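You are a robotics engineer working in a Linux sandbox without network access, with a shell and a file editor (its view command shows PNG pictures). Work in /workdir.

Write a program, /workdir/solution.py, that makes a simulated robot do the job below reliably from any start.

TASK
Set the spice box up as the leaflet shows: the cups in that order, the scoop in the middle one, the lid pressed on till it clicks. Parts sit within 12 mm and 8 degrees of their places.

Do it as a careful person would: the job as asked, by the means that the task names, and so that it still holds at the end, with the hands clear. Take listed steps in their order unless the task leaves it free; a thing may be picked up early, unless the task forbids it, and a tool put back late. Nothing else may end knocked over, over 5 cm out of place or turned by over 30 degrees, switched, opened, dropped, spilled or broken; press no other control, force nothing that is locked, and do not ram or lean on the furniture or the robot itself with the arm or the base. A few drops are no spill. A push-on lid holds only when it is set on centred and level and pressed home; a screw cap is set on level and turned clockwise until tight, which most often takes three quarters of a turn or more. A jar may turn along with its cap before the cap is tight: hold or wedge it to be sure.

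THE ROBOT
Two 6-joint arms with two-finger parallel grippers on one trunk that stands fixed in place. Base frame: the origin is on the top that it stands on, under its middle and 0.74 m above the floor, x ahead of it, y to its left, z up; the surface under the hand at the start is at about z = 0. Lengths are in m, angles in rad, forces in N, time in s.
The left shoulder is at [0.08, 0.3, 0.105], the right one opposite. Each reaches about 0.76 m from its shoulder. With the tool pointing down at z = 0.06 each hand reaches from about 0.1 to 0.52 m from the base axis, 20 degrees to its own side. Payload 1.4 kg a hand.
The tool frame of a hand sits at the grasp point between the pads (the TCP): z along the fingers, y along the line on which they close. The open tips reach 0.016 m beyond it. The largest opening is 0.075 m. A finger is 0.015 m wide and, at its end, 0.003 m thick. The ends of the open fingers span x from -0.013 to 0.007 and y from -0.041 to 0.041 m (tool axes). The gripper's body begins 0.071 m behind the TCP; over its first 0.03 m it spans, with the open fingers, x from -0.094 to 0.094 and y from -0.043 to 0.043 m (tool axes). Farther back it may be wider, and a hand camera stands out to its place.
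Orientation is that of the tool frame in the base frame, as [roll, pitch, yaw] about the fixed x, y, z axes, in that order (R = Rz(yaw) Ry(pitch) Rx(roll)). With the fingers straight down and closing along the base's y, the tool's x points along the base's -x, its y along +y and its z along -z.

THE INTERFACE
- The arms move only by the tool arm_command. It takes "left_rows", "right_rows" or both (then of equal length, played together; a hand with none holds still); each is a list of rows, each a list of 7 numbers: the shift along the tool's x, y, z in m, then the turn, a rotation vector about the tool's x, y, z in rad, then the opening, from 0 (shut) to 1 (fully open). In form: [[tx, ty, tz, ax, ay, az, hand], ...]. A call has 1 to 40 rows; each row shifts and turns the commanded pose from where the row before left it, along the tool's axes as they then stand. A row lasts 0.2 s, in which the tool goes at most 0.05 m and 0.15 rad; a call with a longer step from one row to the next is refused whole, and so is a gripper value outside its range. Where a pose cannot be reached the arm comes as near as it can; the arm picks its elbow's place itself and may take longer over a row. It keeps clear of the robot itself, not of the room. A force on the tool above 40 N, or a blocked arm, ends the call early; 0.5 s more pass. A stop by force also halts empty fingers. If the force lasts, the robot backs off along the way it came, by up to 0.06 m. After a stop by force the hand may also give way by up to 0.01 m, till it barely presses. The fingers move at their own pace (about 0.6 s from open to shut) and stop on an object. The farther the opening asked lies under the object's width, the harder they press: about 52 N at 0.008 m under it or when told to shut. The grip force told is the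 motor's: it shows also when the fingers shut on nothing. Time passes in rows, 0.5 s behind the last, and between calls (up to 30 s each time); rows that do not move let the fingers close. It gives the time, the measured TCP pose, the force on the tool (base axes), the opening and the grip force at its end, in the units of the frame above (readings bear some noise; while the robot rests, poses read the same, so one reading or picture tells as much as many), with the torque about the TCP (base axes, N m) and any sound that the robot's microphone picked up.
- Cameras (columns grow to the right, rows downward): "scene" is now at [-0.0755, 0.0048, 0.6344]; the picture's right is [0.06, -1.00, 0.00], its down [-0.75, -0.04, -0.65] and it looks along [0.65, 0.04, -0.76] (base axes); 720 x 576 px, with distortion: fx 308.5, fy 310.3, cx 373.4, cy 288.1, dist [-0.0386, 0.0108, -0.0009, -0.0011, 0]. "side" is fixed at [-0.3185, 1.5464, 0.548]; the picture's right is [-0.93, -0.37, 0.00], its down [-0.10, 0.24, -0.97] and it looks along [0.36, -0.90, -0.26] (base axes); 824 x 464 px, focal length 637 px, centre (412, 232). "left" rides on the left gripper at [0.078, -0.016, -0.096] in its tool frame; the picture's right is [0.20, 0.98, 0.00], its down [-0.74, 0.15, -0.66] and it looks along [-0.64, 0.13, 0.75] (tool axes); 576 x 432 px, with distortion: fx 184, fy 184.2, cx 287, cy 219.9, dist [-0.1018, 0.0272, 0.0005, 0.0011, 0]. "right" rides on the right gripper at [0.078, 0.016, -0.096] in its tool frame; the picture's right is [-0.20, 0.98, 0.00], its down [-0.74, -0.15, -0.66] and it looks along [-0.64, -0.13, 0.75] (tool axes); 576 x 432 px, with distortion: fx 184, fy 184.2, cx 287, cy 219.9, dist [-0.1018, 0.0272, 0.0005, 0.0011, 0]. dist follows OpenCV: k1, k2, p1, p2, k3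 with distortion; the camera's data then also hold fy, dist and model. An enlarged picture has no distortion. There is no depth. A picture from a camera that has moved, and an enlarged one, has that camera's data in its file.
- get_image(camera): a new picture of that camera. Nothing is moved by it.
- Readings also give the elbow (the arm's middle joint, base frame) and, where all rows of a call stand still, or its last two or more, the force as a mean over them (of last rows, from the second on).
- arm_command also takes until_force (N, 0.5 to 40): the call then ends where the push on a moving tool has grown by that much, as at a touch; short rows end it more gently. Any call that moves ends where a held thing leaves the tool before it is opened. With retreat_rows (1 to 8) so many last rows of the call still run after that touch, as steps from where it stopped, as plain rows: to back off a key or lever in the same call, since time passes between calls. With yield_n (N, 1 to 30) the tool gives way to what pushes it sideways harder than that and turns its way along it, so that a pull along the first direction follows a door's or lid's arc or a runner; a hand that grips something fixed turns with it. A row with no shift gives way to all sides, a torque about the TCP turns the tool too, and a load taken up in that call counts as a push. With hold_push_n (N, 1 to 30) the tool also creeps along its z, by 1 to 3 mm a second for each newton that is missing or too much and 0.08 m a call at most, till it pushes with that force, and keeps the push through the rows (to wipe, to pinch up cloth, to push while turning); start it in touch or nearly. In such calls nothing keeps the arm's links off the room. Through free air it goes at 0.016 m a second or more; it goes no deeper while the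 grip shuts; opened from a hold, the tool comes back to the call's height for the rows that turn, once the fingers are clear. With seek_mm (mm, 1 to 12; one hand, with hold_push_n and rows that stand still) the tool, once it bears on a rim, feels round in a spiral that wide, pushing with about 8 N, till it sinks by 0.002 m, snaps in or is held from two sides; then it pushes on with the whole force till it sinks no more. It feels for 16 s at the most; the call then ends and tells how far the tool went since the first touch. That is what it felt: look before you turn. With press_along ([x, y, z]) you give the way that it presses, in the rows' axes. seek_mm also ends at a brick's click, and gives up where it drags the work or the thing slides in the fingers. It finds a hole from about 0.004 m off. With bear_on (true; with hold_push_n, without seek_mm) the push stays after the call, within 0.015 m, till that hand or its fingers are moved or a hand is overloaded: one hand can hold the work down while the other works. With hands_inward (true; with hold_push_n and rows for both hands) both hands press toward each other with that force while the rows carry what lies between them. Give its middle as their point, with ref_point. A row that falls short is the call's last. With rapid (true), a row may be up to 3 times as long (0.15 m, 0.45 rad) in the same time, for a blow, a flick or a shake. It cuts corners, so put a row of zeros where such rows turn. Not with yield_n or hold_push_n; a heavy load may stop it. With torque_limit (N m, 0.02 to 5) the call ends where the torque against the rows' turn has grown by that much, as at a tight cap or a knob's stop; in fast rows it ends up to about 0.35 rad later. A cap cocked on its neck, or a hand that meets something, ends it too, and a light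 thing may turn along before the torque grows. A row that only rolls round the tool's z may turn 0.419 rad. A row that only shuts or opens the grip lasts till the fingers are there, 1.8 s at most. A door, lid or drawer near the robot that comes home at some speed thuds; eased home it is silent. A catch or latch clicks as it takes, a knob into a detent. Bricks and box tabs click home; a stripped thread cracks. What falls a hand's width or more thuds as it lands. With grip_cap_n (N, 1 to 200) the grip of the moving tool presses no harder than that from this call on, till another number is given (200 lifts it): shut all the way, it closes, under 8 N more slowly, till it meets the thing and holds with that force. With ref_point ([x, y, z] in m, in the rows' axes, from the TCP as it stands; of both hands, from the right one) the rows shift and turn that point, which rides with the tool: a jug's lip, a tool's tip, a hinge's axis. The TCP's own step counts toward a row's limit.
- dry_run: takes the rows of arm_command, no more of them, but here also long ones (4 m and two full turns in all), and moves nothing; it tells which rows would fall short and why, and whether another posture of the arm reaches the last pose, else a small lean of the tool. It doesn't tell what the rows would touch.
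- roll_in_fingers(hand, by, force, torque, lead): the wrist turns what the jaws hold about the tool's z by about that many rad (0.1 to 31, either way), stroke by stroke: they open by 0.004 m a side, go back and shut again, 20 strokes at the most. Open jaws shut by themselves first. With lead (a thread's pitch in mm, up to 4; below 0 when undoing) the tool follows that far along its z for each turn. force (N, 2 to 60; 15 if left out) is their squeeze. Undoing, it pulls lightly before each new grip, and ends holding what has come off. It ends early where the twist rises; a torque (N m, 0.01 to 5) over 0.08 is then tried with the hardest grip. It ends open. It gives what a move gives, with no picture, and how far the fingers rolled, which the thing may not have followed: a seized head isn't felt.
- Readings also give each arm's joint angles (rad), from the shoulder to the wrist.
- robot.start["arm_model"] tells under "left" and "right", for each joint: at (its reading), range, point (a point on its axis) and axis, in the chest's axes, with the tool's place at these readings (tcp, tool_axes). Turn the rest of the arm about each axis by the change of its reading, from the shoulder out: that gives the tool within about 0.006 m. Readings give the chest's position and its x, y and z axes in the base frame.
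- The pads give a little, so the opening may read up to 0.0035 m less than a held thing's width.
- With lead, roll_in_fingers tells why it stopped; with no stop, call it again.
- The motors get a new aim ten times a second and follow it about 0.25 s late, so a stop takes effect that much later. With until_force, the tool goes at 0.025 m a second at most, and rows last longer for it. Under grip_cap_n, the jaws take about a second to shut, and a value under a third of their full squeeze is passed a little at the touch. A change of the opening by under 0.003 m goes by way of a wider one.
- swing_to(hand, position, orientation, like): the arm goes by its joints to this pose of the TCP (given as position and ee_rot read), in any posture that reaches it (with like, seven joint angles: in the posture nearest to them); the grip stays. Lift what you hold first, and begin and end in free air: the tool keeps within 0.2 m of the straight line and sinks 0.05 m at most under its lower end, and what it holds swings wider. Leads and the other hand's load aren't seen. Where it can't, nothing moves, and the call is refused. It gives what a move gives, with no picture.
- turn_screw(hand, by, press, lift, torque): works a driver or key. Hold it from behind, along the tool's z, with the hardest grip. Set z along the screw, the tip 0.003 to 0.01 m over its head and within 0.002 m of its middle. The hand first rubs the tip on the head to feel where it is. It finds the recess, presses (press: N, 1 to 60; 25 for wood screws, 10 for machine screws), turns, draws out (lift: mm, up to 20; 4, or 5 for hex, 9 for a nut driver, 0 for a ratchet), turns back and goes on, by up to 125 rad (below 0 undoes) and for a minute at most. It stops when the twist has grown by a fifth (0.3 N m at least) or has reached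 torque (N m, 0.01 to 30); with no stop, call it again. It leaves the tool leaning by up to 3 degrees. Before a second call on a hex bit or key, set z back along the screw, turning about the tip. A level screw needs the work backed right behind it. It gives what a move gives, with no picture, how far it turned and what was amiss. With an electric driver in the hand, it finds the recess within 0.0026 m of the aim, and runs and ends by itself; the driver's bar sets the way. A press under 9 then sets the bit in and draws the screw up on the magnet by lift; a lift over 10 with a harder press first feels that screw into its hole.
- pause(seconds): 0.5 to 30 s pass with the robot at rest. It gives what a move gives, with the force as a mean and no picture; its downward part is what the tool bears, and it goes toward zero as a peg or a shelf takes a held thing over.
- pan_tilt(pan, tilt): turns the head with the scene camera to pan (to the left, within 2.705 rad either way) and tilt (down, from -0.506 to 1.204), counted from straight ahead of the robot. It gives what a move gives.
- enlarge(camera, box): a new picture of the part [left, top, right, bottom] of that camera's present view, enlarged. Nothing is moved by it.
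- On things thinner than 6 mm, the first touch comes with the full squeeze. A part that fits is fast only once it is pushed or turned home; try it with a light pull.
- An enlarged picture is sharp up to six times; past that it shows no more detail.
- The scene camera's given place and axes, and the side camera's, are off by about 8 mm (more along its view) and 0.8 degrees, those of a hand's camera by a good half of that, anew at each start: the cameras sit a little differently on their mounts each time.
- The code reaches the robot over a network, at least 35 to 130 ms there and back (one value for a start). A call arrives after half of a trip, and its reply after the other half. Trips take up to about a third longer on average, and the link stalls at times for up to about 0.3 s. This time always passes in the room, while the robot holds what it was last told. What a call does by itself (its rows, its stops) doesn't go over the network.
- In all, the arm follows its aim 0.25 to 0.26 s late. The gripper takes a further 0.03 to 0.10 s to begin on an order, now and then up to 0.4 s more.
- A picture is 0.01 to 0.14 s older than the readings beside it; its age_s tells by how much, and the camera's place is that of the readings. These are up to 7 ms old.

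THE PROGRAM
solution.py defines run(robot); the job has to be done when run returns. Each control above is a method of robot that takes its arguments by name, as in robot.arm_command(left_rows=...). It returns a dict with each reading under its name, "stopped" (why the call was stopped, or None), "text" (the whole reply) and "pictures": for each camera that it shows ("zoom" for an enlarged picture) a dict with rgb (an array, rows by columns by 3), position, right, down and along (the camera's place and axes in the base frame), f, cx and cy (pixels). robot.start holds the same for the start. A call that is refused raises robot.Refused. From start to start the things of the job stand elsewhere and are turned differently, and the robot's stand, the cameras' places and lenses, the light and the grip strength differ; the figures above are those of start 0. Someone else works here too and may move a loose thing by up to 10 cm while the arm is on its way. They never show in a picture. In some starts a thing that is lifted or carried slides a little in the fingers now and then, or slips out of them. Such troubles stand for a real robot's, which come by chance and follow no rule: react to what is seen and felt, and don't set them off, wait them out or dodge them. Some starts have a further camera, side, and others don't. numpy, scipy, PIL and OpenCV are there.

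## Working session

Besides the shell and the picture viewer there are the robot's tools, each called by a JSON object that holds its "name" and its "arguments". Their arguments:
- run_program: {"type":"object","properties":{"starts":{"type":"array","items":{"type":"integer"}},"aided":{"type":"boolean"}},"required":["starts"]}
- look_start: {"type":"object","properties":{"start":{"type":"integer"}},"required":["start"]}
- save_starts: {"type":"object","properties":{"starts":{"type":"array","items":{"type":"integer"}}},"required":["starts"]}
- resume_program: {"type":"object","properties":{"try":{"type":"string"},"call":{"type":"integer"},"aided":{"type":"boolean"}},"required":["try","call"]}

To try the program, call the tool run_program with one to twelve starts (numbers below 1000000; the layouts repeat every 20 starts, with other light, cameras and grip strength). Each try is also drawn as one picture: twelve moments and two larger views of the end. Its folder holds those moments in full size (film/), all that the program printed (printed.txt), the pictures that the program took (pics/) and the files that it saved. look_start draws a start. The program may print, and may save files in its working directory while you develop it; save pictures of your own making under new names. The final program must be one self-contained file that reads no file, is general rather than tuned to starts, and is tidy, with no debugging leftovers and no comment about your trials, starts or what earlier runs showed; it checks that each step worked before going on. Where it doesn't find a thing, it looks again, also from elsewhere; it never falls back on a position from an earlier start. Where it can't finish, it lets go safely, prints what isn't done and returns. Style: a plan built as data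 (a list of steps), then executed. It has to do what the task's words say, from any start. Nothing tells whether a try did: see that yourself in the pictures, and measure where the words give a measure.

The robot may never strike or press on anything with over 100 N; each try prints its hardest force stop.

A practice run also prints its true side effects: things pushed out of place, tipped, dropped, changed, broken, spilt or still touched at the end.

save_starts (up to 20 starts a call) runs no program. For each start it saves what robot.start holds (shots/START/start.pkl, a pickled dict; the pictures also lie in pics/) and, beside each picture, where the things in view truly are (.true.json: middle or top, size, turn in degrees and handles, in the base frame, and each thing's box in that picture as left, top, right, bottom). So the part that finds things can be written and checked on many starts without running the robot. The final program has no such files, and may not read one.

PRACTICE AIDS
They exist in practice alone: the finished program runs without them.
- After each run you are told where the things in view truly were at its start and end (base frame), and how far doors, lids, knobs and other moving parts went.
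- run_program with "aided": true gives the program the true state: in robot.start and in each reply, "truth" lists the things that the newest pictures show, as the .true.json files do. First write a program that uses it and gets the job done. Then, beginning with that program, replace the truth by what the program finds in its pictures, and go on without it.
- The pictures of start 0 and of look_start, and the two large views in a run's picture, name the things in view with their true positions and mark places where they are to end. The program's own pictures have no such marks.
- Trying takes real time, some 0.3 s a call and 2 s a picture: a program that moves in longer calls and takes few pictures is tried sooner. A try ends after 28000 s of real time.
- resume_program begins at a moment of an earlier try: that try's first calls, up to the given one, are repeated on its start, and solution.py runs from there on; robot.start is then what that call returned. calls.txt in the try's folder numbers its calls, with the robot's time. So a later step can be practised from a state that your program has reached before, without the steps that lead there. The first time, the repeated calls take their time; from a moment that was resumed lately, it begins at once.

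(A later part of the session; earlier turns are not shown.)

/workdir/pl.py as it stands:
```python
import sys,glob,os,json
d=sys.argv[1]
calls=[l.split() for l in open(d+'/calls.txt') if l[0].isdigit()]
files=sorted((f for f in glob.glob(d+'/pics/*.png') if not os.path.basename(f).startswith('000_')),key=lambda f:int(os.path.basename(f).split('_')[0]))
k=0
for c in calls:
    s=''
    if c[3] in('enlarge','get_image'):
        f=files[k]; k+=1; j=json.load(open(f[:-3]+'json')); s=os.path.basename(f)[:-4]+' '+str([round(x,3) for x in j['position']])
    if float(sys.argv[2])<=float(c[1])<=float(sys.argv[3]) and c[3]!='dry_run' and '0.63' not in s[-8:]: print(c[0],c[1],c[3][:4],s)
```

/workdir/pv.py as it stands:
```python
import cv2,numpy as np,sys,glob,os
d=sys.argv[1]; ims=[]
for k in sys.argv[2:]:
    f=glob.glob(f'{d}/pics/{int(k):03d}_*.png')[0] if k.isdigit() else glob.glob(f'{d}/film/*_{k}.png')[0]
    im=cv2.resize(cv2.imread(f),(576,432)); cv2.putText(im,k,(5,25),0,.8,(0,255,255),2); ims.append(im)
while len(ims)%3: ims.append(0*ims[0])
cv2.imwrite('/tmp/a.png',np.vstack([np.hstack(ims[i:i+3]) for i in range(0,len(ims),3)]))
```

View /tmp/b.png

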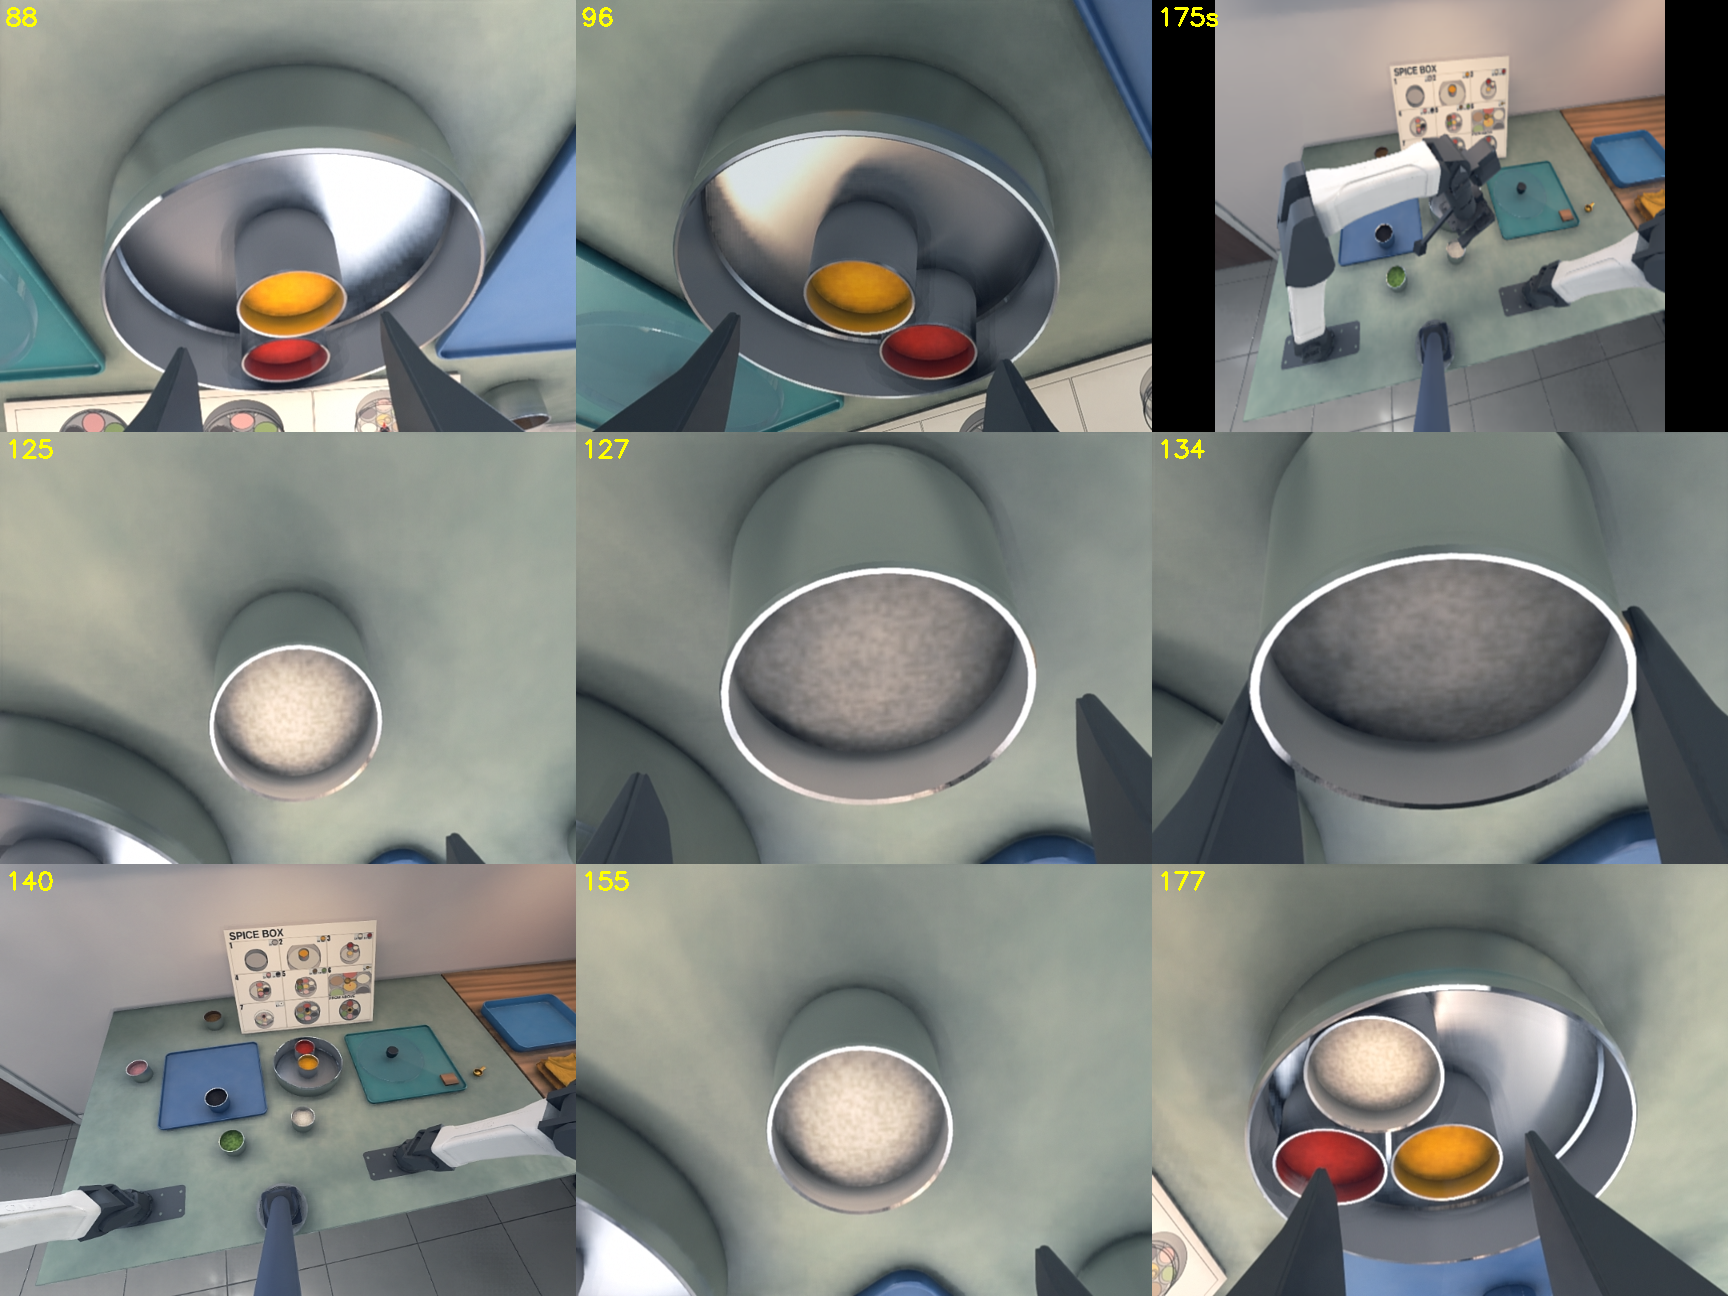

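View /tmp/a.png

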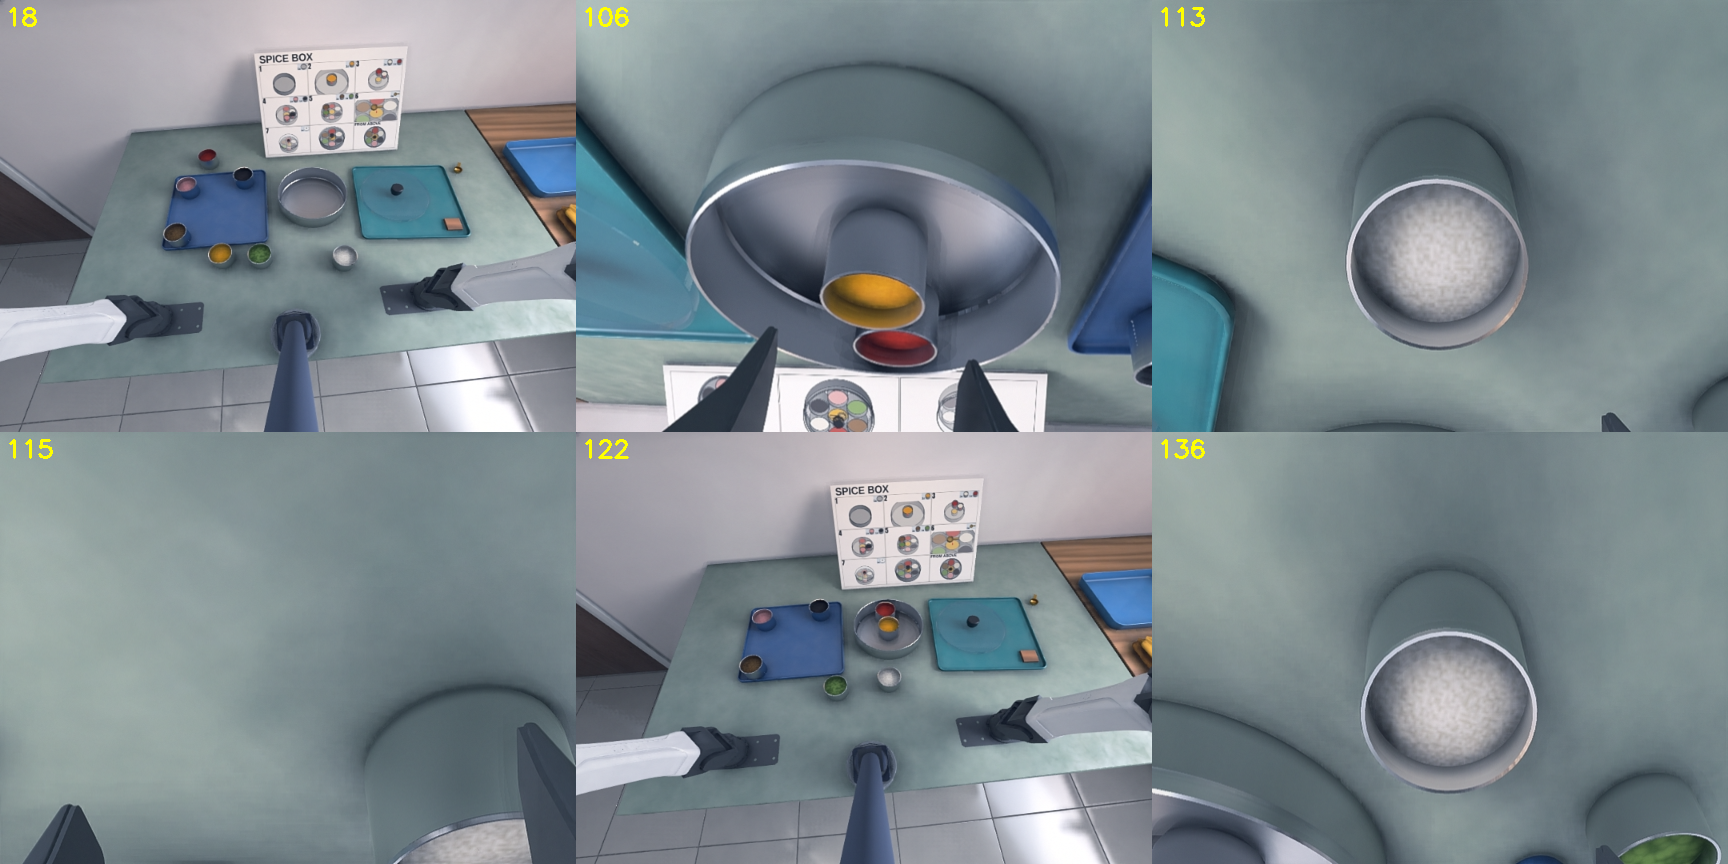

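```bash
cd /workdir; python pl.py runs/042_start135 415 640 | grep -v "0.625" | awk '{printf "%s | ", $0}'; echo; ls runs/042_start135/pics/*scene.png runs/042_start132/pics/*scene.png runs/042_start136/pics/*scene.png; ls runs/042_start132/film;  python pl.py runs/042_start132 290 640 | grep -v "0.624" | awk '{printf "%s | ", $0}'
```

```text
221 416.4 arm_  | 222 420.6 arm_  | 236 436.4 arm_  | 237 440.3 arm_  | 238 440.4 enla 274_zoom [0.104, 0.192, 0.171] | 239 442.9 arm_  | 240 442.9 enla 277_zoom [0.103, 0.19, 0.127] | 241 443.8 arm_  | 242 446.0 arm_  | 243 447.4 arm_  | 244 449.2 arm_  | 245 449.2 enla 282_zoom [0.102, 0.191, 0.098] | 246 451.4 arm_  | 247 454.4 arm_  | 248 454.5 enla 285_zoom [0.283, 0.036, 0.176] | 249 457.0 enla 286_zoom [0.283, 0.035, 0.176] | 250 459.1 arm_  | 251 459.1 enla 288_zoom [0.281, 0.022, 0.167] | 252 459.3 enla 289_zoom [0.281, 0.022, 0.167] | 253 461.2 arm_  | 254 461.2 enla 291_zoom [0.276, 0.019, 0.167] | 255 461.4 enla 292_zoom [0.276, 0.019, 0.167] | 256 464.9 arm_  | 257 466.2 arm_  | 258 467.2 arm_  | 259 469.3 arm_  | 260 470.7 arm_  | 261 470.7 enla 299_zoom [0.281, 0.032, 0.177] | 262 491.8 arm_  | 263 491.8 enla 302_zoom [0.48, 0.141, 0.158] | 264 494.7 arm_  | 265 494.7 enla 304_zoom [0.483, 0.15, 0.106] | 266 496.6 arm_  | 267 496.6 enla 306_zoom [0.483, 0.143, 0.107] | 268 497.5 arm_  | 269 499.7 arm_  | 270 501.7 arm_  | 271 501.7 enla 310_zoom [0.481, 0.141, 0.081] | 272 504.0 arm_  | 273 509.0 arm_  | 274 509.1 enla 313_zoom [0.188, -0.05, 0.154] | 275 512.4 enla 314_zoom [0.188, -0.051, 0.154] | 276 515.7 arm_  | 277 515.8 enla 316_zoom [0.274, -0.031, 0.141] | 278 516.0 enla 317_zoom [0.274, -0.031, 0.141] | 279 517.9 arm_  | 280 518.0 enla 320_zoom [0.273, -0.033, 0.138] | 281 518.2 enla 321_zoom [0.273, -0.033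, 0.138] | 282 521.6 arm_  | 283 523.1 arm_  | 284 524.4 arm_  | 285 530.0 arm_  | 286 532.1 arm_  | 287 534.3 arm_  | 288 534.3 enla 328_zoom [0.192, -0.051, 0.156] | 289 538.9 arm_  | 290 547.5 arm_  | 291 552.2 arm_  | 305 566.8 arm_  | 306 569.1 arm_  | 307 569.2 enla 348_zoom [0.205, -0.182, 0.208] | 308 572.0 enla 349_zoom [0.205, -0.182, 0.209] | 309 583.6 arm_  | 310 585.9 arm_  | 325 621.9 arm_  | 326 621.9 enla 369_zoom [0.232, -0.5, 0.183] | 327 629.8 arm_  | 328 629.9 enla 371_zoom [0.232, -0.503, 0.108] | 329 634.5 arm_  | 330 634.6 enla 373_zoom [0.236, -0.502, 0.102] | 331 638.9 arm_  | 
runs/042_start132/pics/000_scene.png
runs/042_start132/pics/018_scene.png
runs/042_start132/pics/122_scene.png
runs/042_start132/pics/336_scene.png
runs/042_start135/pics/000_scene.png
runs/042_start135/pics/018_scene.png
runs/042_start135/pics/140_scene.png
runs/042_start135/pics/259_scene.png
runs/042_start135/pics/333_scene.png
runs/042_start135/pics/353_scene.png
runs/042_start136/pics/000_scene.png
runs/042_start136/pics/019_scene.png
runs/042_start136/pics/316_scene.png
runs/042_start136/pics/371_scene.png
runs/042_start136/pics/419_scene.png
runs/042_start136/pics/447_scene.png
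runs/042_start136/pics/480_scene.png
runs/042_start136/pics/512_scene.png
00_0s.png
01_27s.png
02_57s.png
03_107s.png
04_142s.png
05_185s.png
06_224s.png
07_293s.png
08_380s.png
09_549s.png
10_657s.png
11_791s.png
157 291.7 arm_  | 158 293.1 arm_  | 159 293.2 enla 187_zoom [0.234, -0.208, 0.155] | 160 305.3 arm_  | 161 308.1 arm_  | 162 317.0 arm_  | 163 318.0 arm_  | 164 318.0 enla 193_zoom [0.327, 0.267, 0.193] | 165 320.6 arm_  | 166 320.6 enla 195_zoom [0.326, 0.274, 0.145] | 167 322.6 arm_  | 168 322.6 enla 197_zoom [0.326, 0.272, 0.141] | 169 323.5 arm_  | 170 325.8 arm_  | 171 327.7 arm_  | 172 327.8 enla 201_zoom [0.326, 0.271, 0.116] | 173 330.2 arm_  | 174 334.4 arm_  | 175 334.5 enla 205_zoom [0.204, -0.025, 0.186] | 176 336.7 enla 206_zoom [0.204, -0.025, 0.186] | 177 338.9 arm_  | 178 339.0 enla 208_zoom [0.205, -0.046, 0.171] | 179 339.2 enla 209_zoom [0.205, -0.046, 0.171] | 180 341.2 arm_  | 181 341.2 enla 211_zoom [0.205, -0.048, 0.174] | 182 341.4 enla 212_zoom [0.205, -0.048, 0.174] | 183 345.0 arm_  | 184 346.0 arm_  | 185 348.2 arm_  | 186 349.7 arm_  | 187 349.8 enla 217_zoom [0.204, -0.028, 0.186] | 188 361.1 arm_  | 189 364.8 arm_  | 190 374.0 arm_  | 191 377.6 arm_  | 192 377.7 enla 223_zoom [0.141, 0.148, 0.204] | 193 380.2 arm_  | 194 380.3 enla 226_zoom [0.138, 0.154, 0.158] | 195 382.2 arm_  | 196 382.3 enla 228_zoom [0.138, 0.151, 0.155] | 197 383.2 arm_  | 198 385.4 arm_  | 199 387.2 arm_  | 200 387.3 enla 232_zoom [0.138, 0.15, 0.129] | 201 389.6 arm_  | 202 392.6 arm_  | 203 392.7 enla 235_zoom [0.358, 0.092, 0.202] | 204 395.0 enla 236_zoom [0.358, 0.092, 0.202] | 205 397.5 arm_  | 206 397.6 enla 238_zoom [0.325, 0.077, 0.188] | 207 397.8 enla 239_zoom [0.325, 0.077, 0.188] | 208 399.8 arm_  | 209 399.8 enla 241_zoom [0.324, 0.076, 0.192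] | 210 400.1 enla 242_zoom [0.324, 0.076, 0.192] | 211 403.6 arm_  | 212 404.6 arm_  | 213 406.8 arm_  | 214 408.4 arm_  | 215 408.5 enla 248_zoom [0.353, 0.089, 0.203] | 216 420.1 arm_  | 217 422.9 arm_  | 245 466.3 arm_  | 246 467.5 arm_  | 247 467.5 enla 282_zoom [0.169, 0.274, 0.194] | 248 470.1 arm_  | 249 470.2 enla 284_zoom [0.164, 0.282, 0.146] | 250 472.1 arm_  | 251 472.2 enla 286_zoom [0.167, 0.28, 0.147] | 252 473.1 arm_  | 253 475.3 arm_  | 254 477.5 arm_  | 255 477.6 enla 290_zoom [0.167, 0.279, 0.12] | 256 479.9 arm_  | 257 484.4 arm_  | 258 484.4 enla 293_zoom [0.212, 0.004, 0.189] | 259 487.1 enla 294_zoom [0.212, 0.004, 0.189] | 260 490.4 arm_  | 261 490.5 enla 296_zoom [0.299, 0.023, 0.175] | 262 490.7 enla 297_zoom [0.299, 0.023, 0.175] | 263 492.6 arm_  | 264 492.7 enla 300_zoom [0.298, 0.02, 0.176] | 265 492.9 enla 301_zoom [0.298, 0.02, 0.176] | 266 495.9 arm_  | 267 497.1 arm_  | 268 499.1 arm_  | 269 501.3 arm_  | 270 501.4 enla 306_zoom [0.214, 0.002, 0.19] | 271 504.4 enla 307_zoom [0.214, 0.002, 0.19] | 272 507.7 arm_  | 273 507.8 enla 309_zoom [0.299, 0.021, 0.176] | 274 508.0 enla 310_zoom [0.299, 0.021, 0.176] | 275 510.0 arm_  | 276 510.1 enla 312_zoom [0.298, 0.021, 0.176] | 277 510.3 enla 313_zoom [0.298, 0.021, 0.176] | 278 513.2 arm_  | 279 514.4 arm_  | 280 516.4 arm_  | 281 518.6 arm_  | 282 518.7 enla 319_zoom [0.215, 0.003, 0.189] | 283 521.2 enla 320_zoom [0.215, 0.003, 0.189] | 284 524.5 arm_  | 285 524.6 enla 322_zoom [0.3, 0.021, 0.177] | 286 524.8 enla 323_zoom [0.3, 0.021, 0.177] | 287 526.8 arm_  | 288 526.9 enla 325_zoom [0.297, 0.02, 0.175] | 289 527.0 enla 326_zoom [0.297, 0.02, 0.175] | 290 530.5 arm_  | 291 531.9 arm_  | 292 532.7 arm_  | 293 534.9 arm_  | 294 537.1 arm_  | 295 537.2 enla 332_zoom [0.215, 0.002, 0.19]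 | 296 549.3 arm_  | 297 552.7 arm_  | 310 583.3 arm_  | 311 583.4 enla 350_zoom [0.368, -0.467, 0.183] | 312 591.9 arm_  | 313 592.0 enla 352_zoom [0.356, -0.477, 0.106] | 314 596.7 arm_  | 315 596.8 enla 354_zoom [0.362, -0.476, 0.104] | 316 602.3 arm_  | 317 604.2 arm_  | 318 605.6 arm_  | 319 605.7 enla 358_zoom [0.361, -0.475, 0.085] | 320 610.7 arm_  | 321 621.4 arm_  | 322 621.5 enla 362_zoom [0.206, 0.128, 0.188] | 323 626.7 arm_  | 324 628.7 arm_  | 325 630.2 arm_  | 326 631.2 arm_  | 327 633.8 arm_  | 
```

```bash
cd /workdir; python pv.py runs/042_start135 259 299 313 316 317 320 321 328 333; cp /tmp/a.png /tmp/b.png; python pv.py runs/042_start132 248 293 300 301 306 313 319 326 332
```

```text
(no output)
```

View /tmp/b.png

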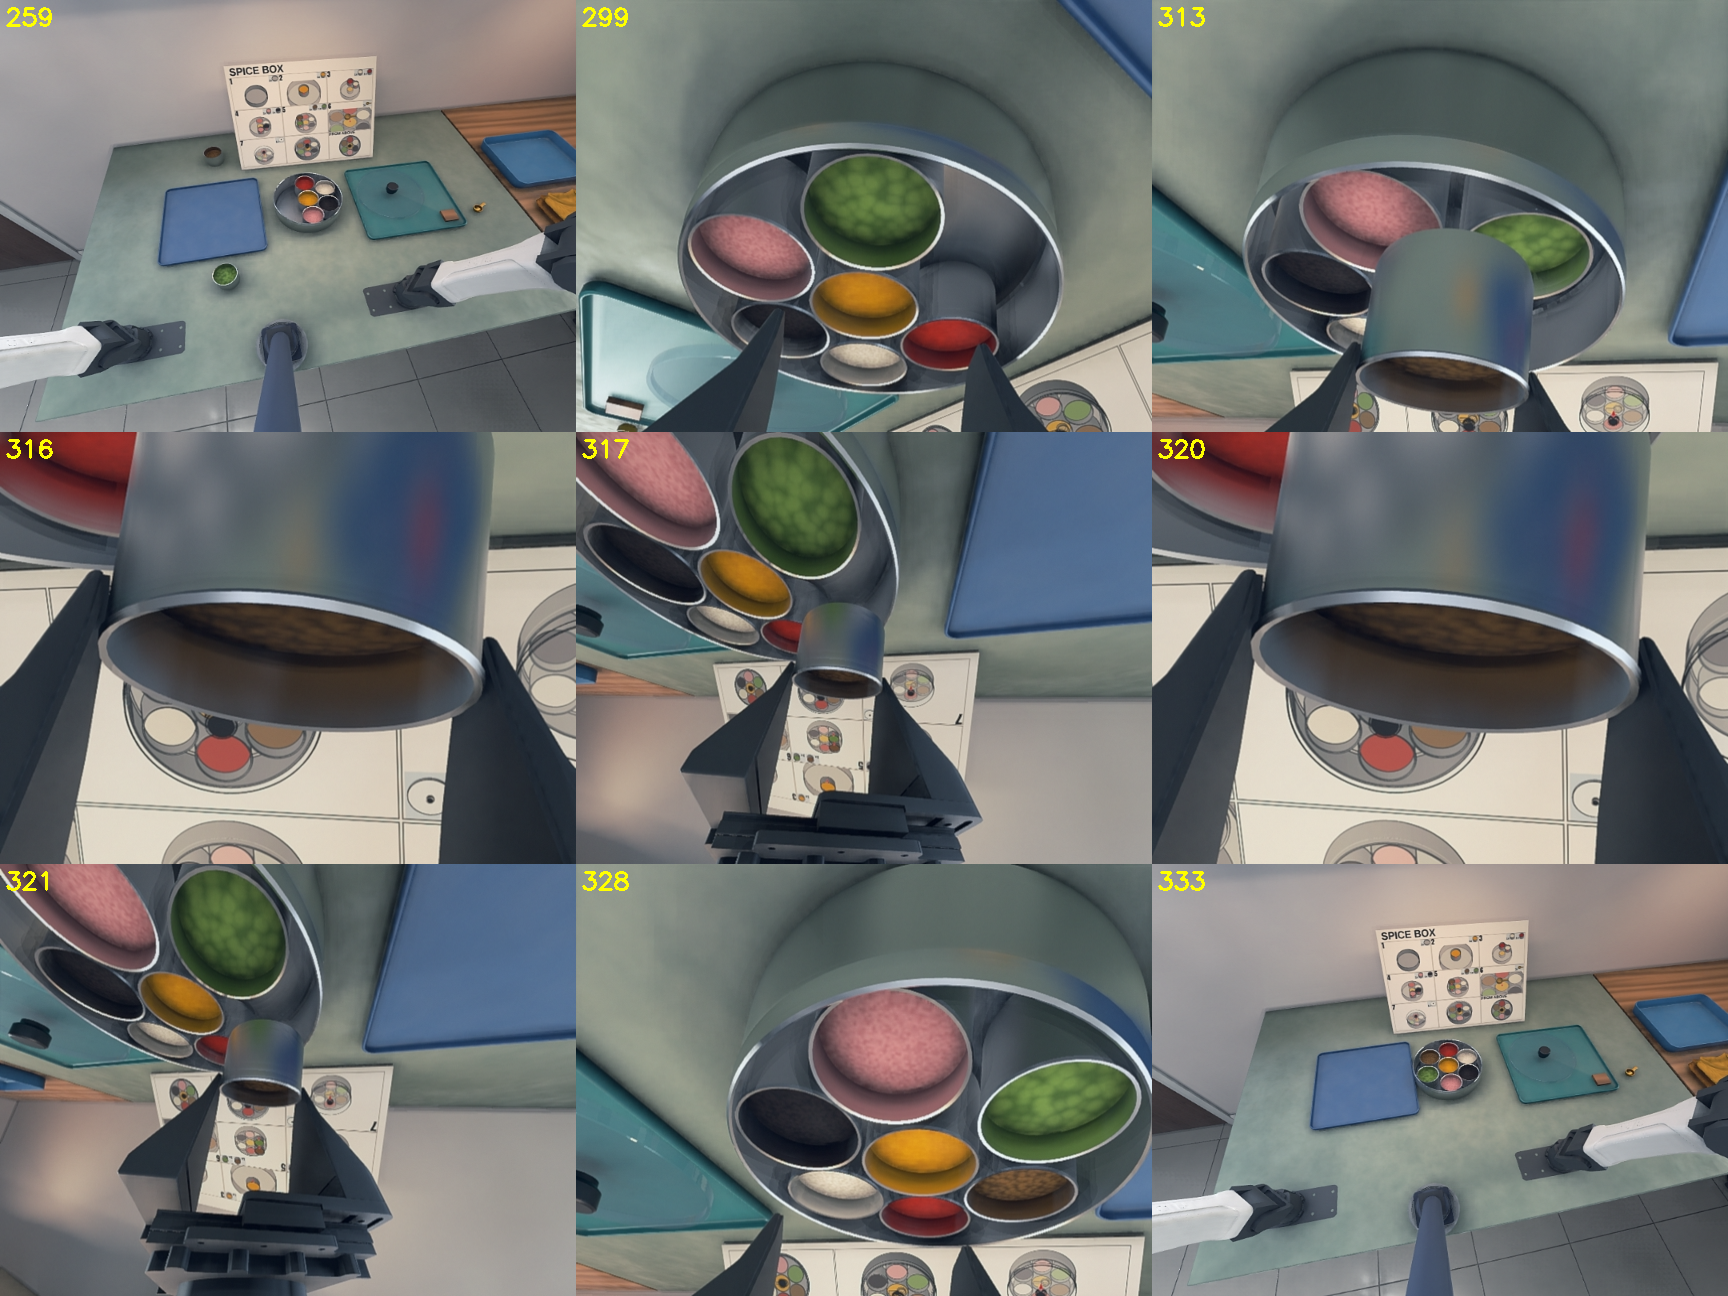

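View /tmp/a.png

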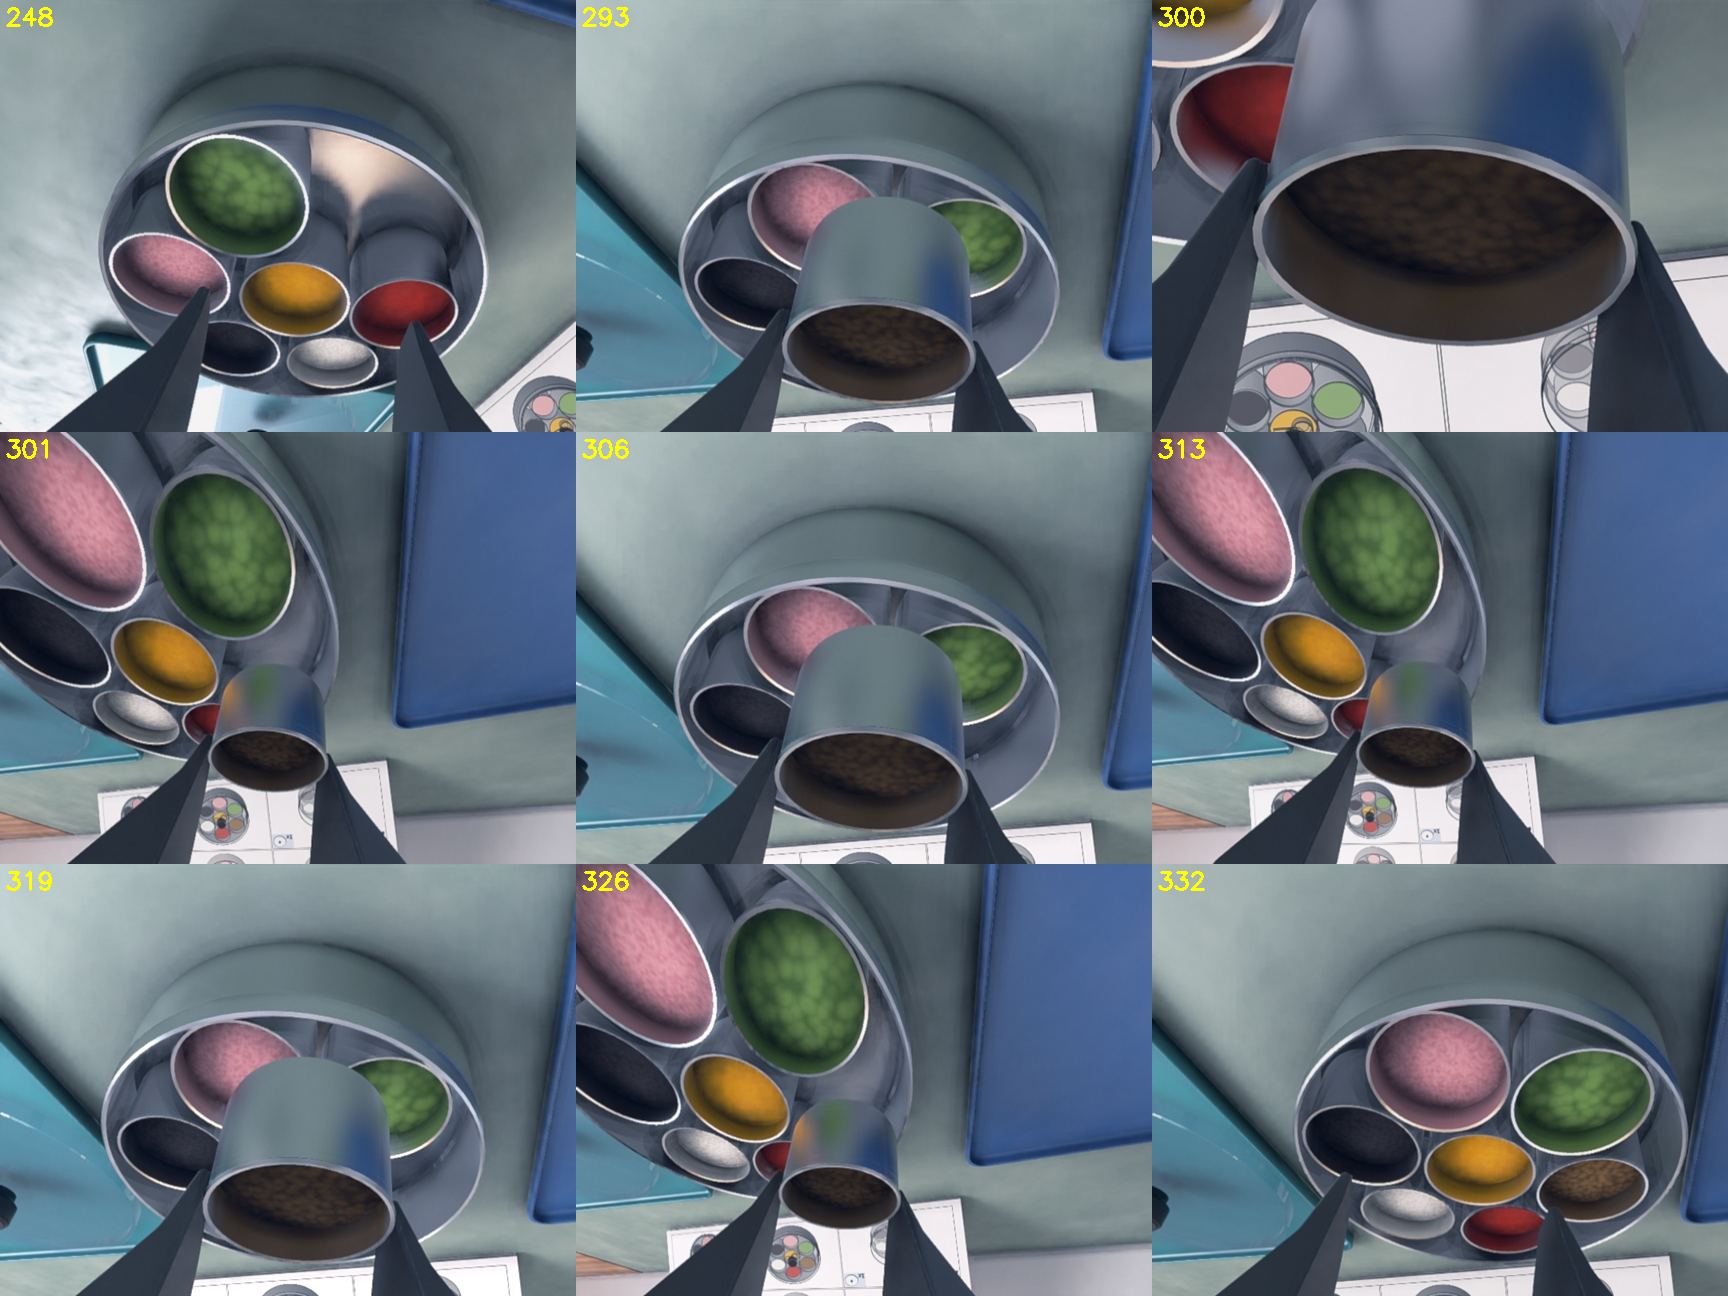

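```bash
cd /workdir && ls && wc -l src/*.py
```

```text
__pycache__
b_view_old.py
build.sh
chk.py
dry.pkl
e040.txt
e042.txt
e1.py
e2.py
e3.py
e4.py
e5.py
e6.py
final.sh
final_v1.py
kin.py
lg.sh
lib.py
lib0.py
load.py
m.png
mont.py
pics
pl.py
plan_plot.py
pv.py
replay.py
resume_start.txt
runs
scoop_cases.pkl
shots
solution.py
src
src_034
src_037
src_v1
st.sh
start0
sub.py
surveys
t1.py
t10.py
t11.py
t12.py
t13.py
t14.py
t15.py
t16.py
t17.py
t18.py
t19.py
t2.py
t20.py
t21.py
t22.py
t23.py
t24.py
t25.py
t26.py
t27.py
t28.py
t29.py
t3.py
t30.py
t31.py
t32.py
t33.py
t34.py
t35.py
t36.py
t37.py
t38.py
t39.py
t4.py
t40.py
t41.py
t42.py
t43.py
t44.py
t45.py
t46.py
t47.py
t48.py
t49.py
t5.py
t50.py
t51.py
t52.py
t53.py
t54.py
t55.py
t56.out
t56.pkl
t56.py
t57.py
t58.py
t59.py
t6.py
t60.py
t61.py
t62.out
t62.py
t63.py
t64.py
t65.py
t7.py
t8.py
t9.py
unused.py
vis.py
   165 src/a_head.py
   192 src/b_view.py
   220 src/b_view_solids.py
   326 src/c_arm.py
   166 src/d_plan.py
    57 src/dev.py
   220 src/e_survey.py
   597 src/f_work.py
    43 src/g_run.py
    20 src/x_collect.py
    21 src/x_drag.py
    18 src/x_hand.py
    30 src/x_look.py
    22 src/x_play.py
     9 src/x_probe.py
    30 src/x_resume.py
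    29 src/x_runup.py
    13 src/x_slip.py
    35 src/x_topple.py
    18 src/x_zone.py
  2231 total
```

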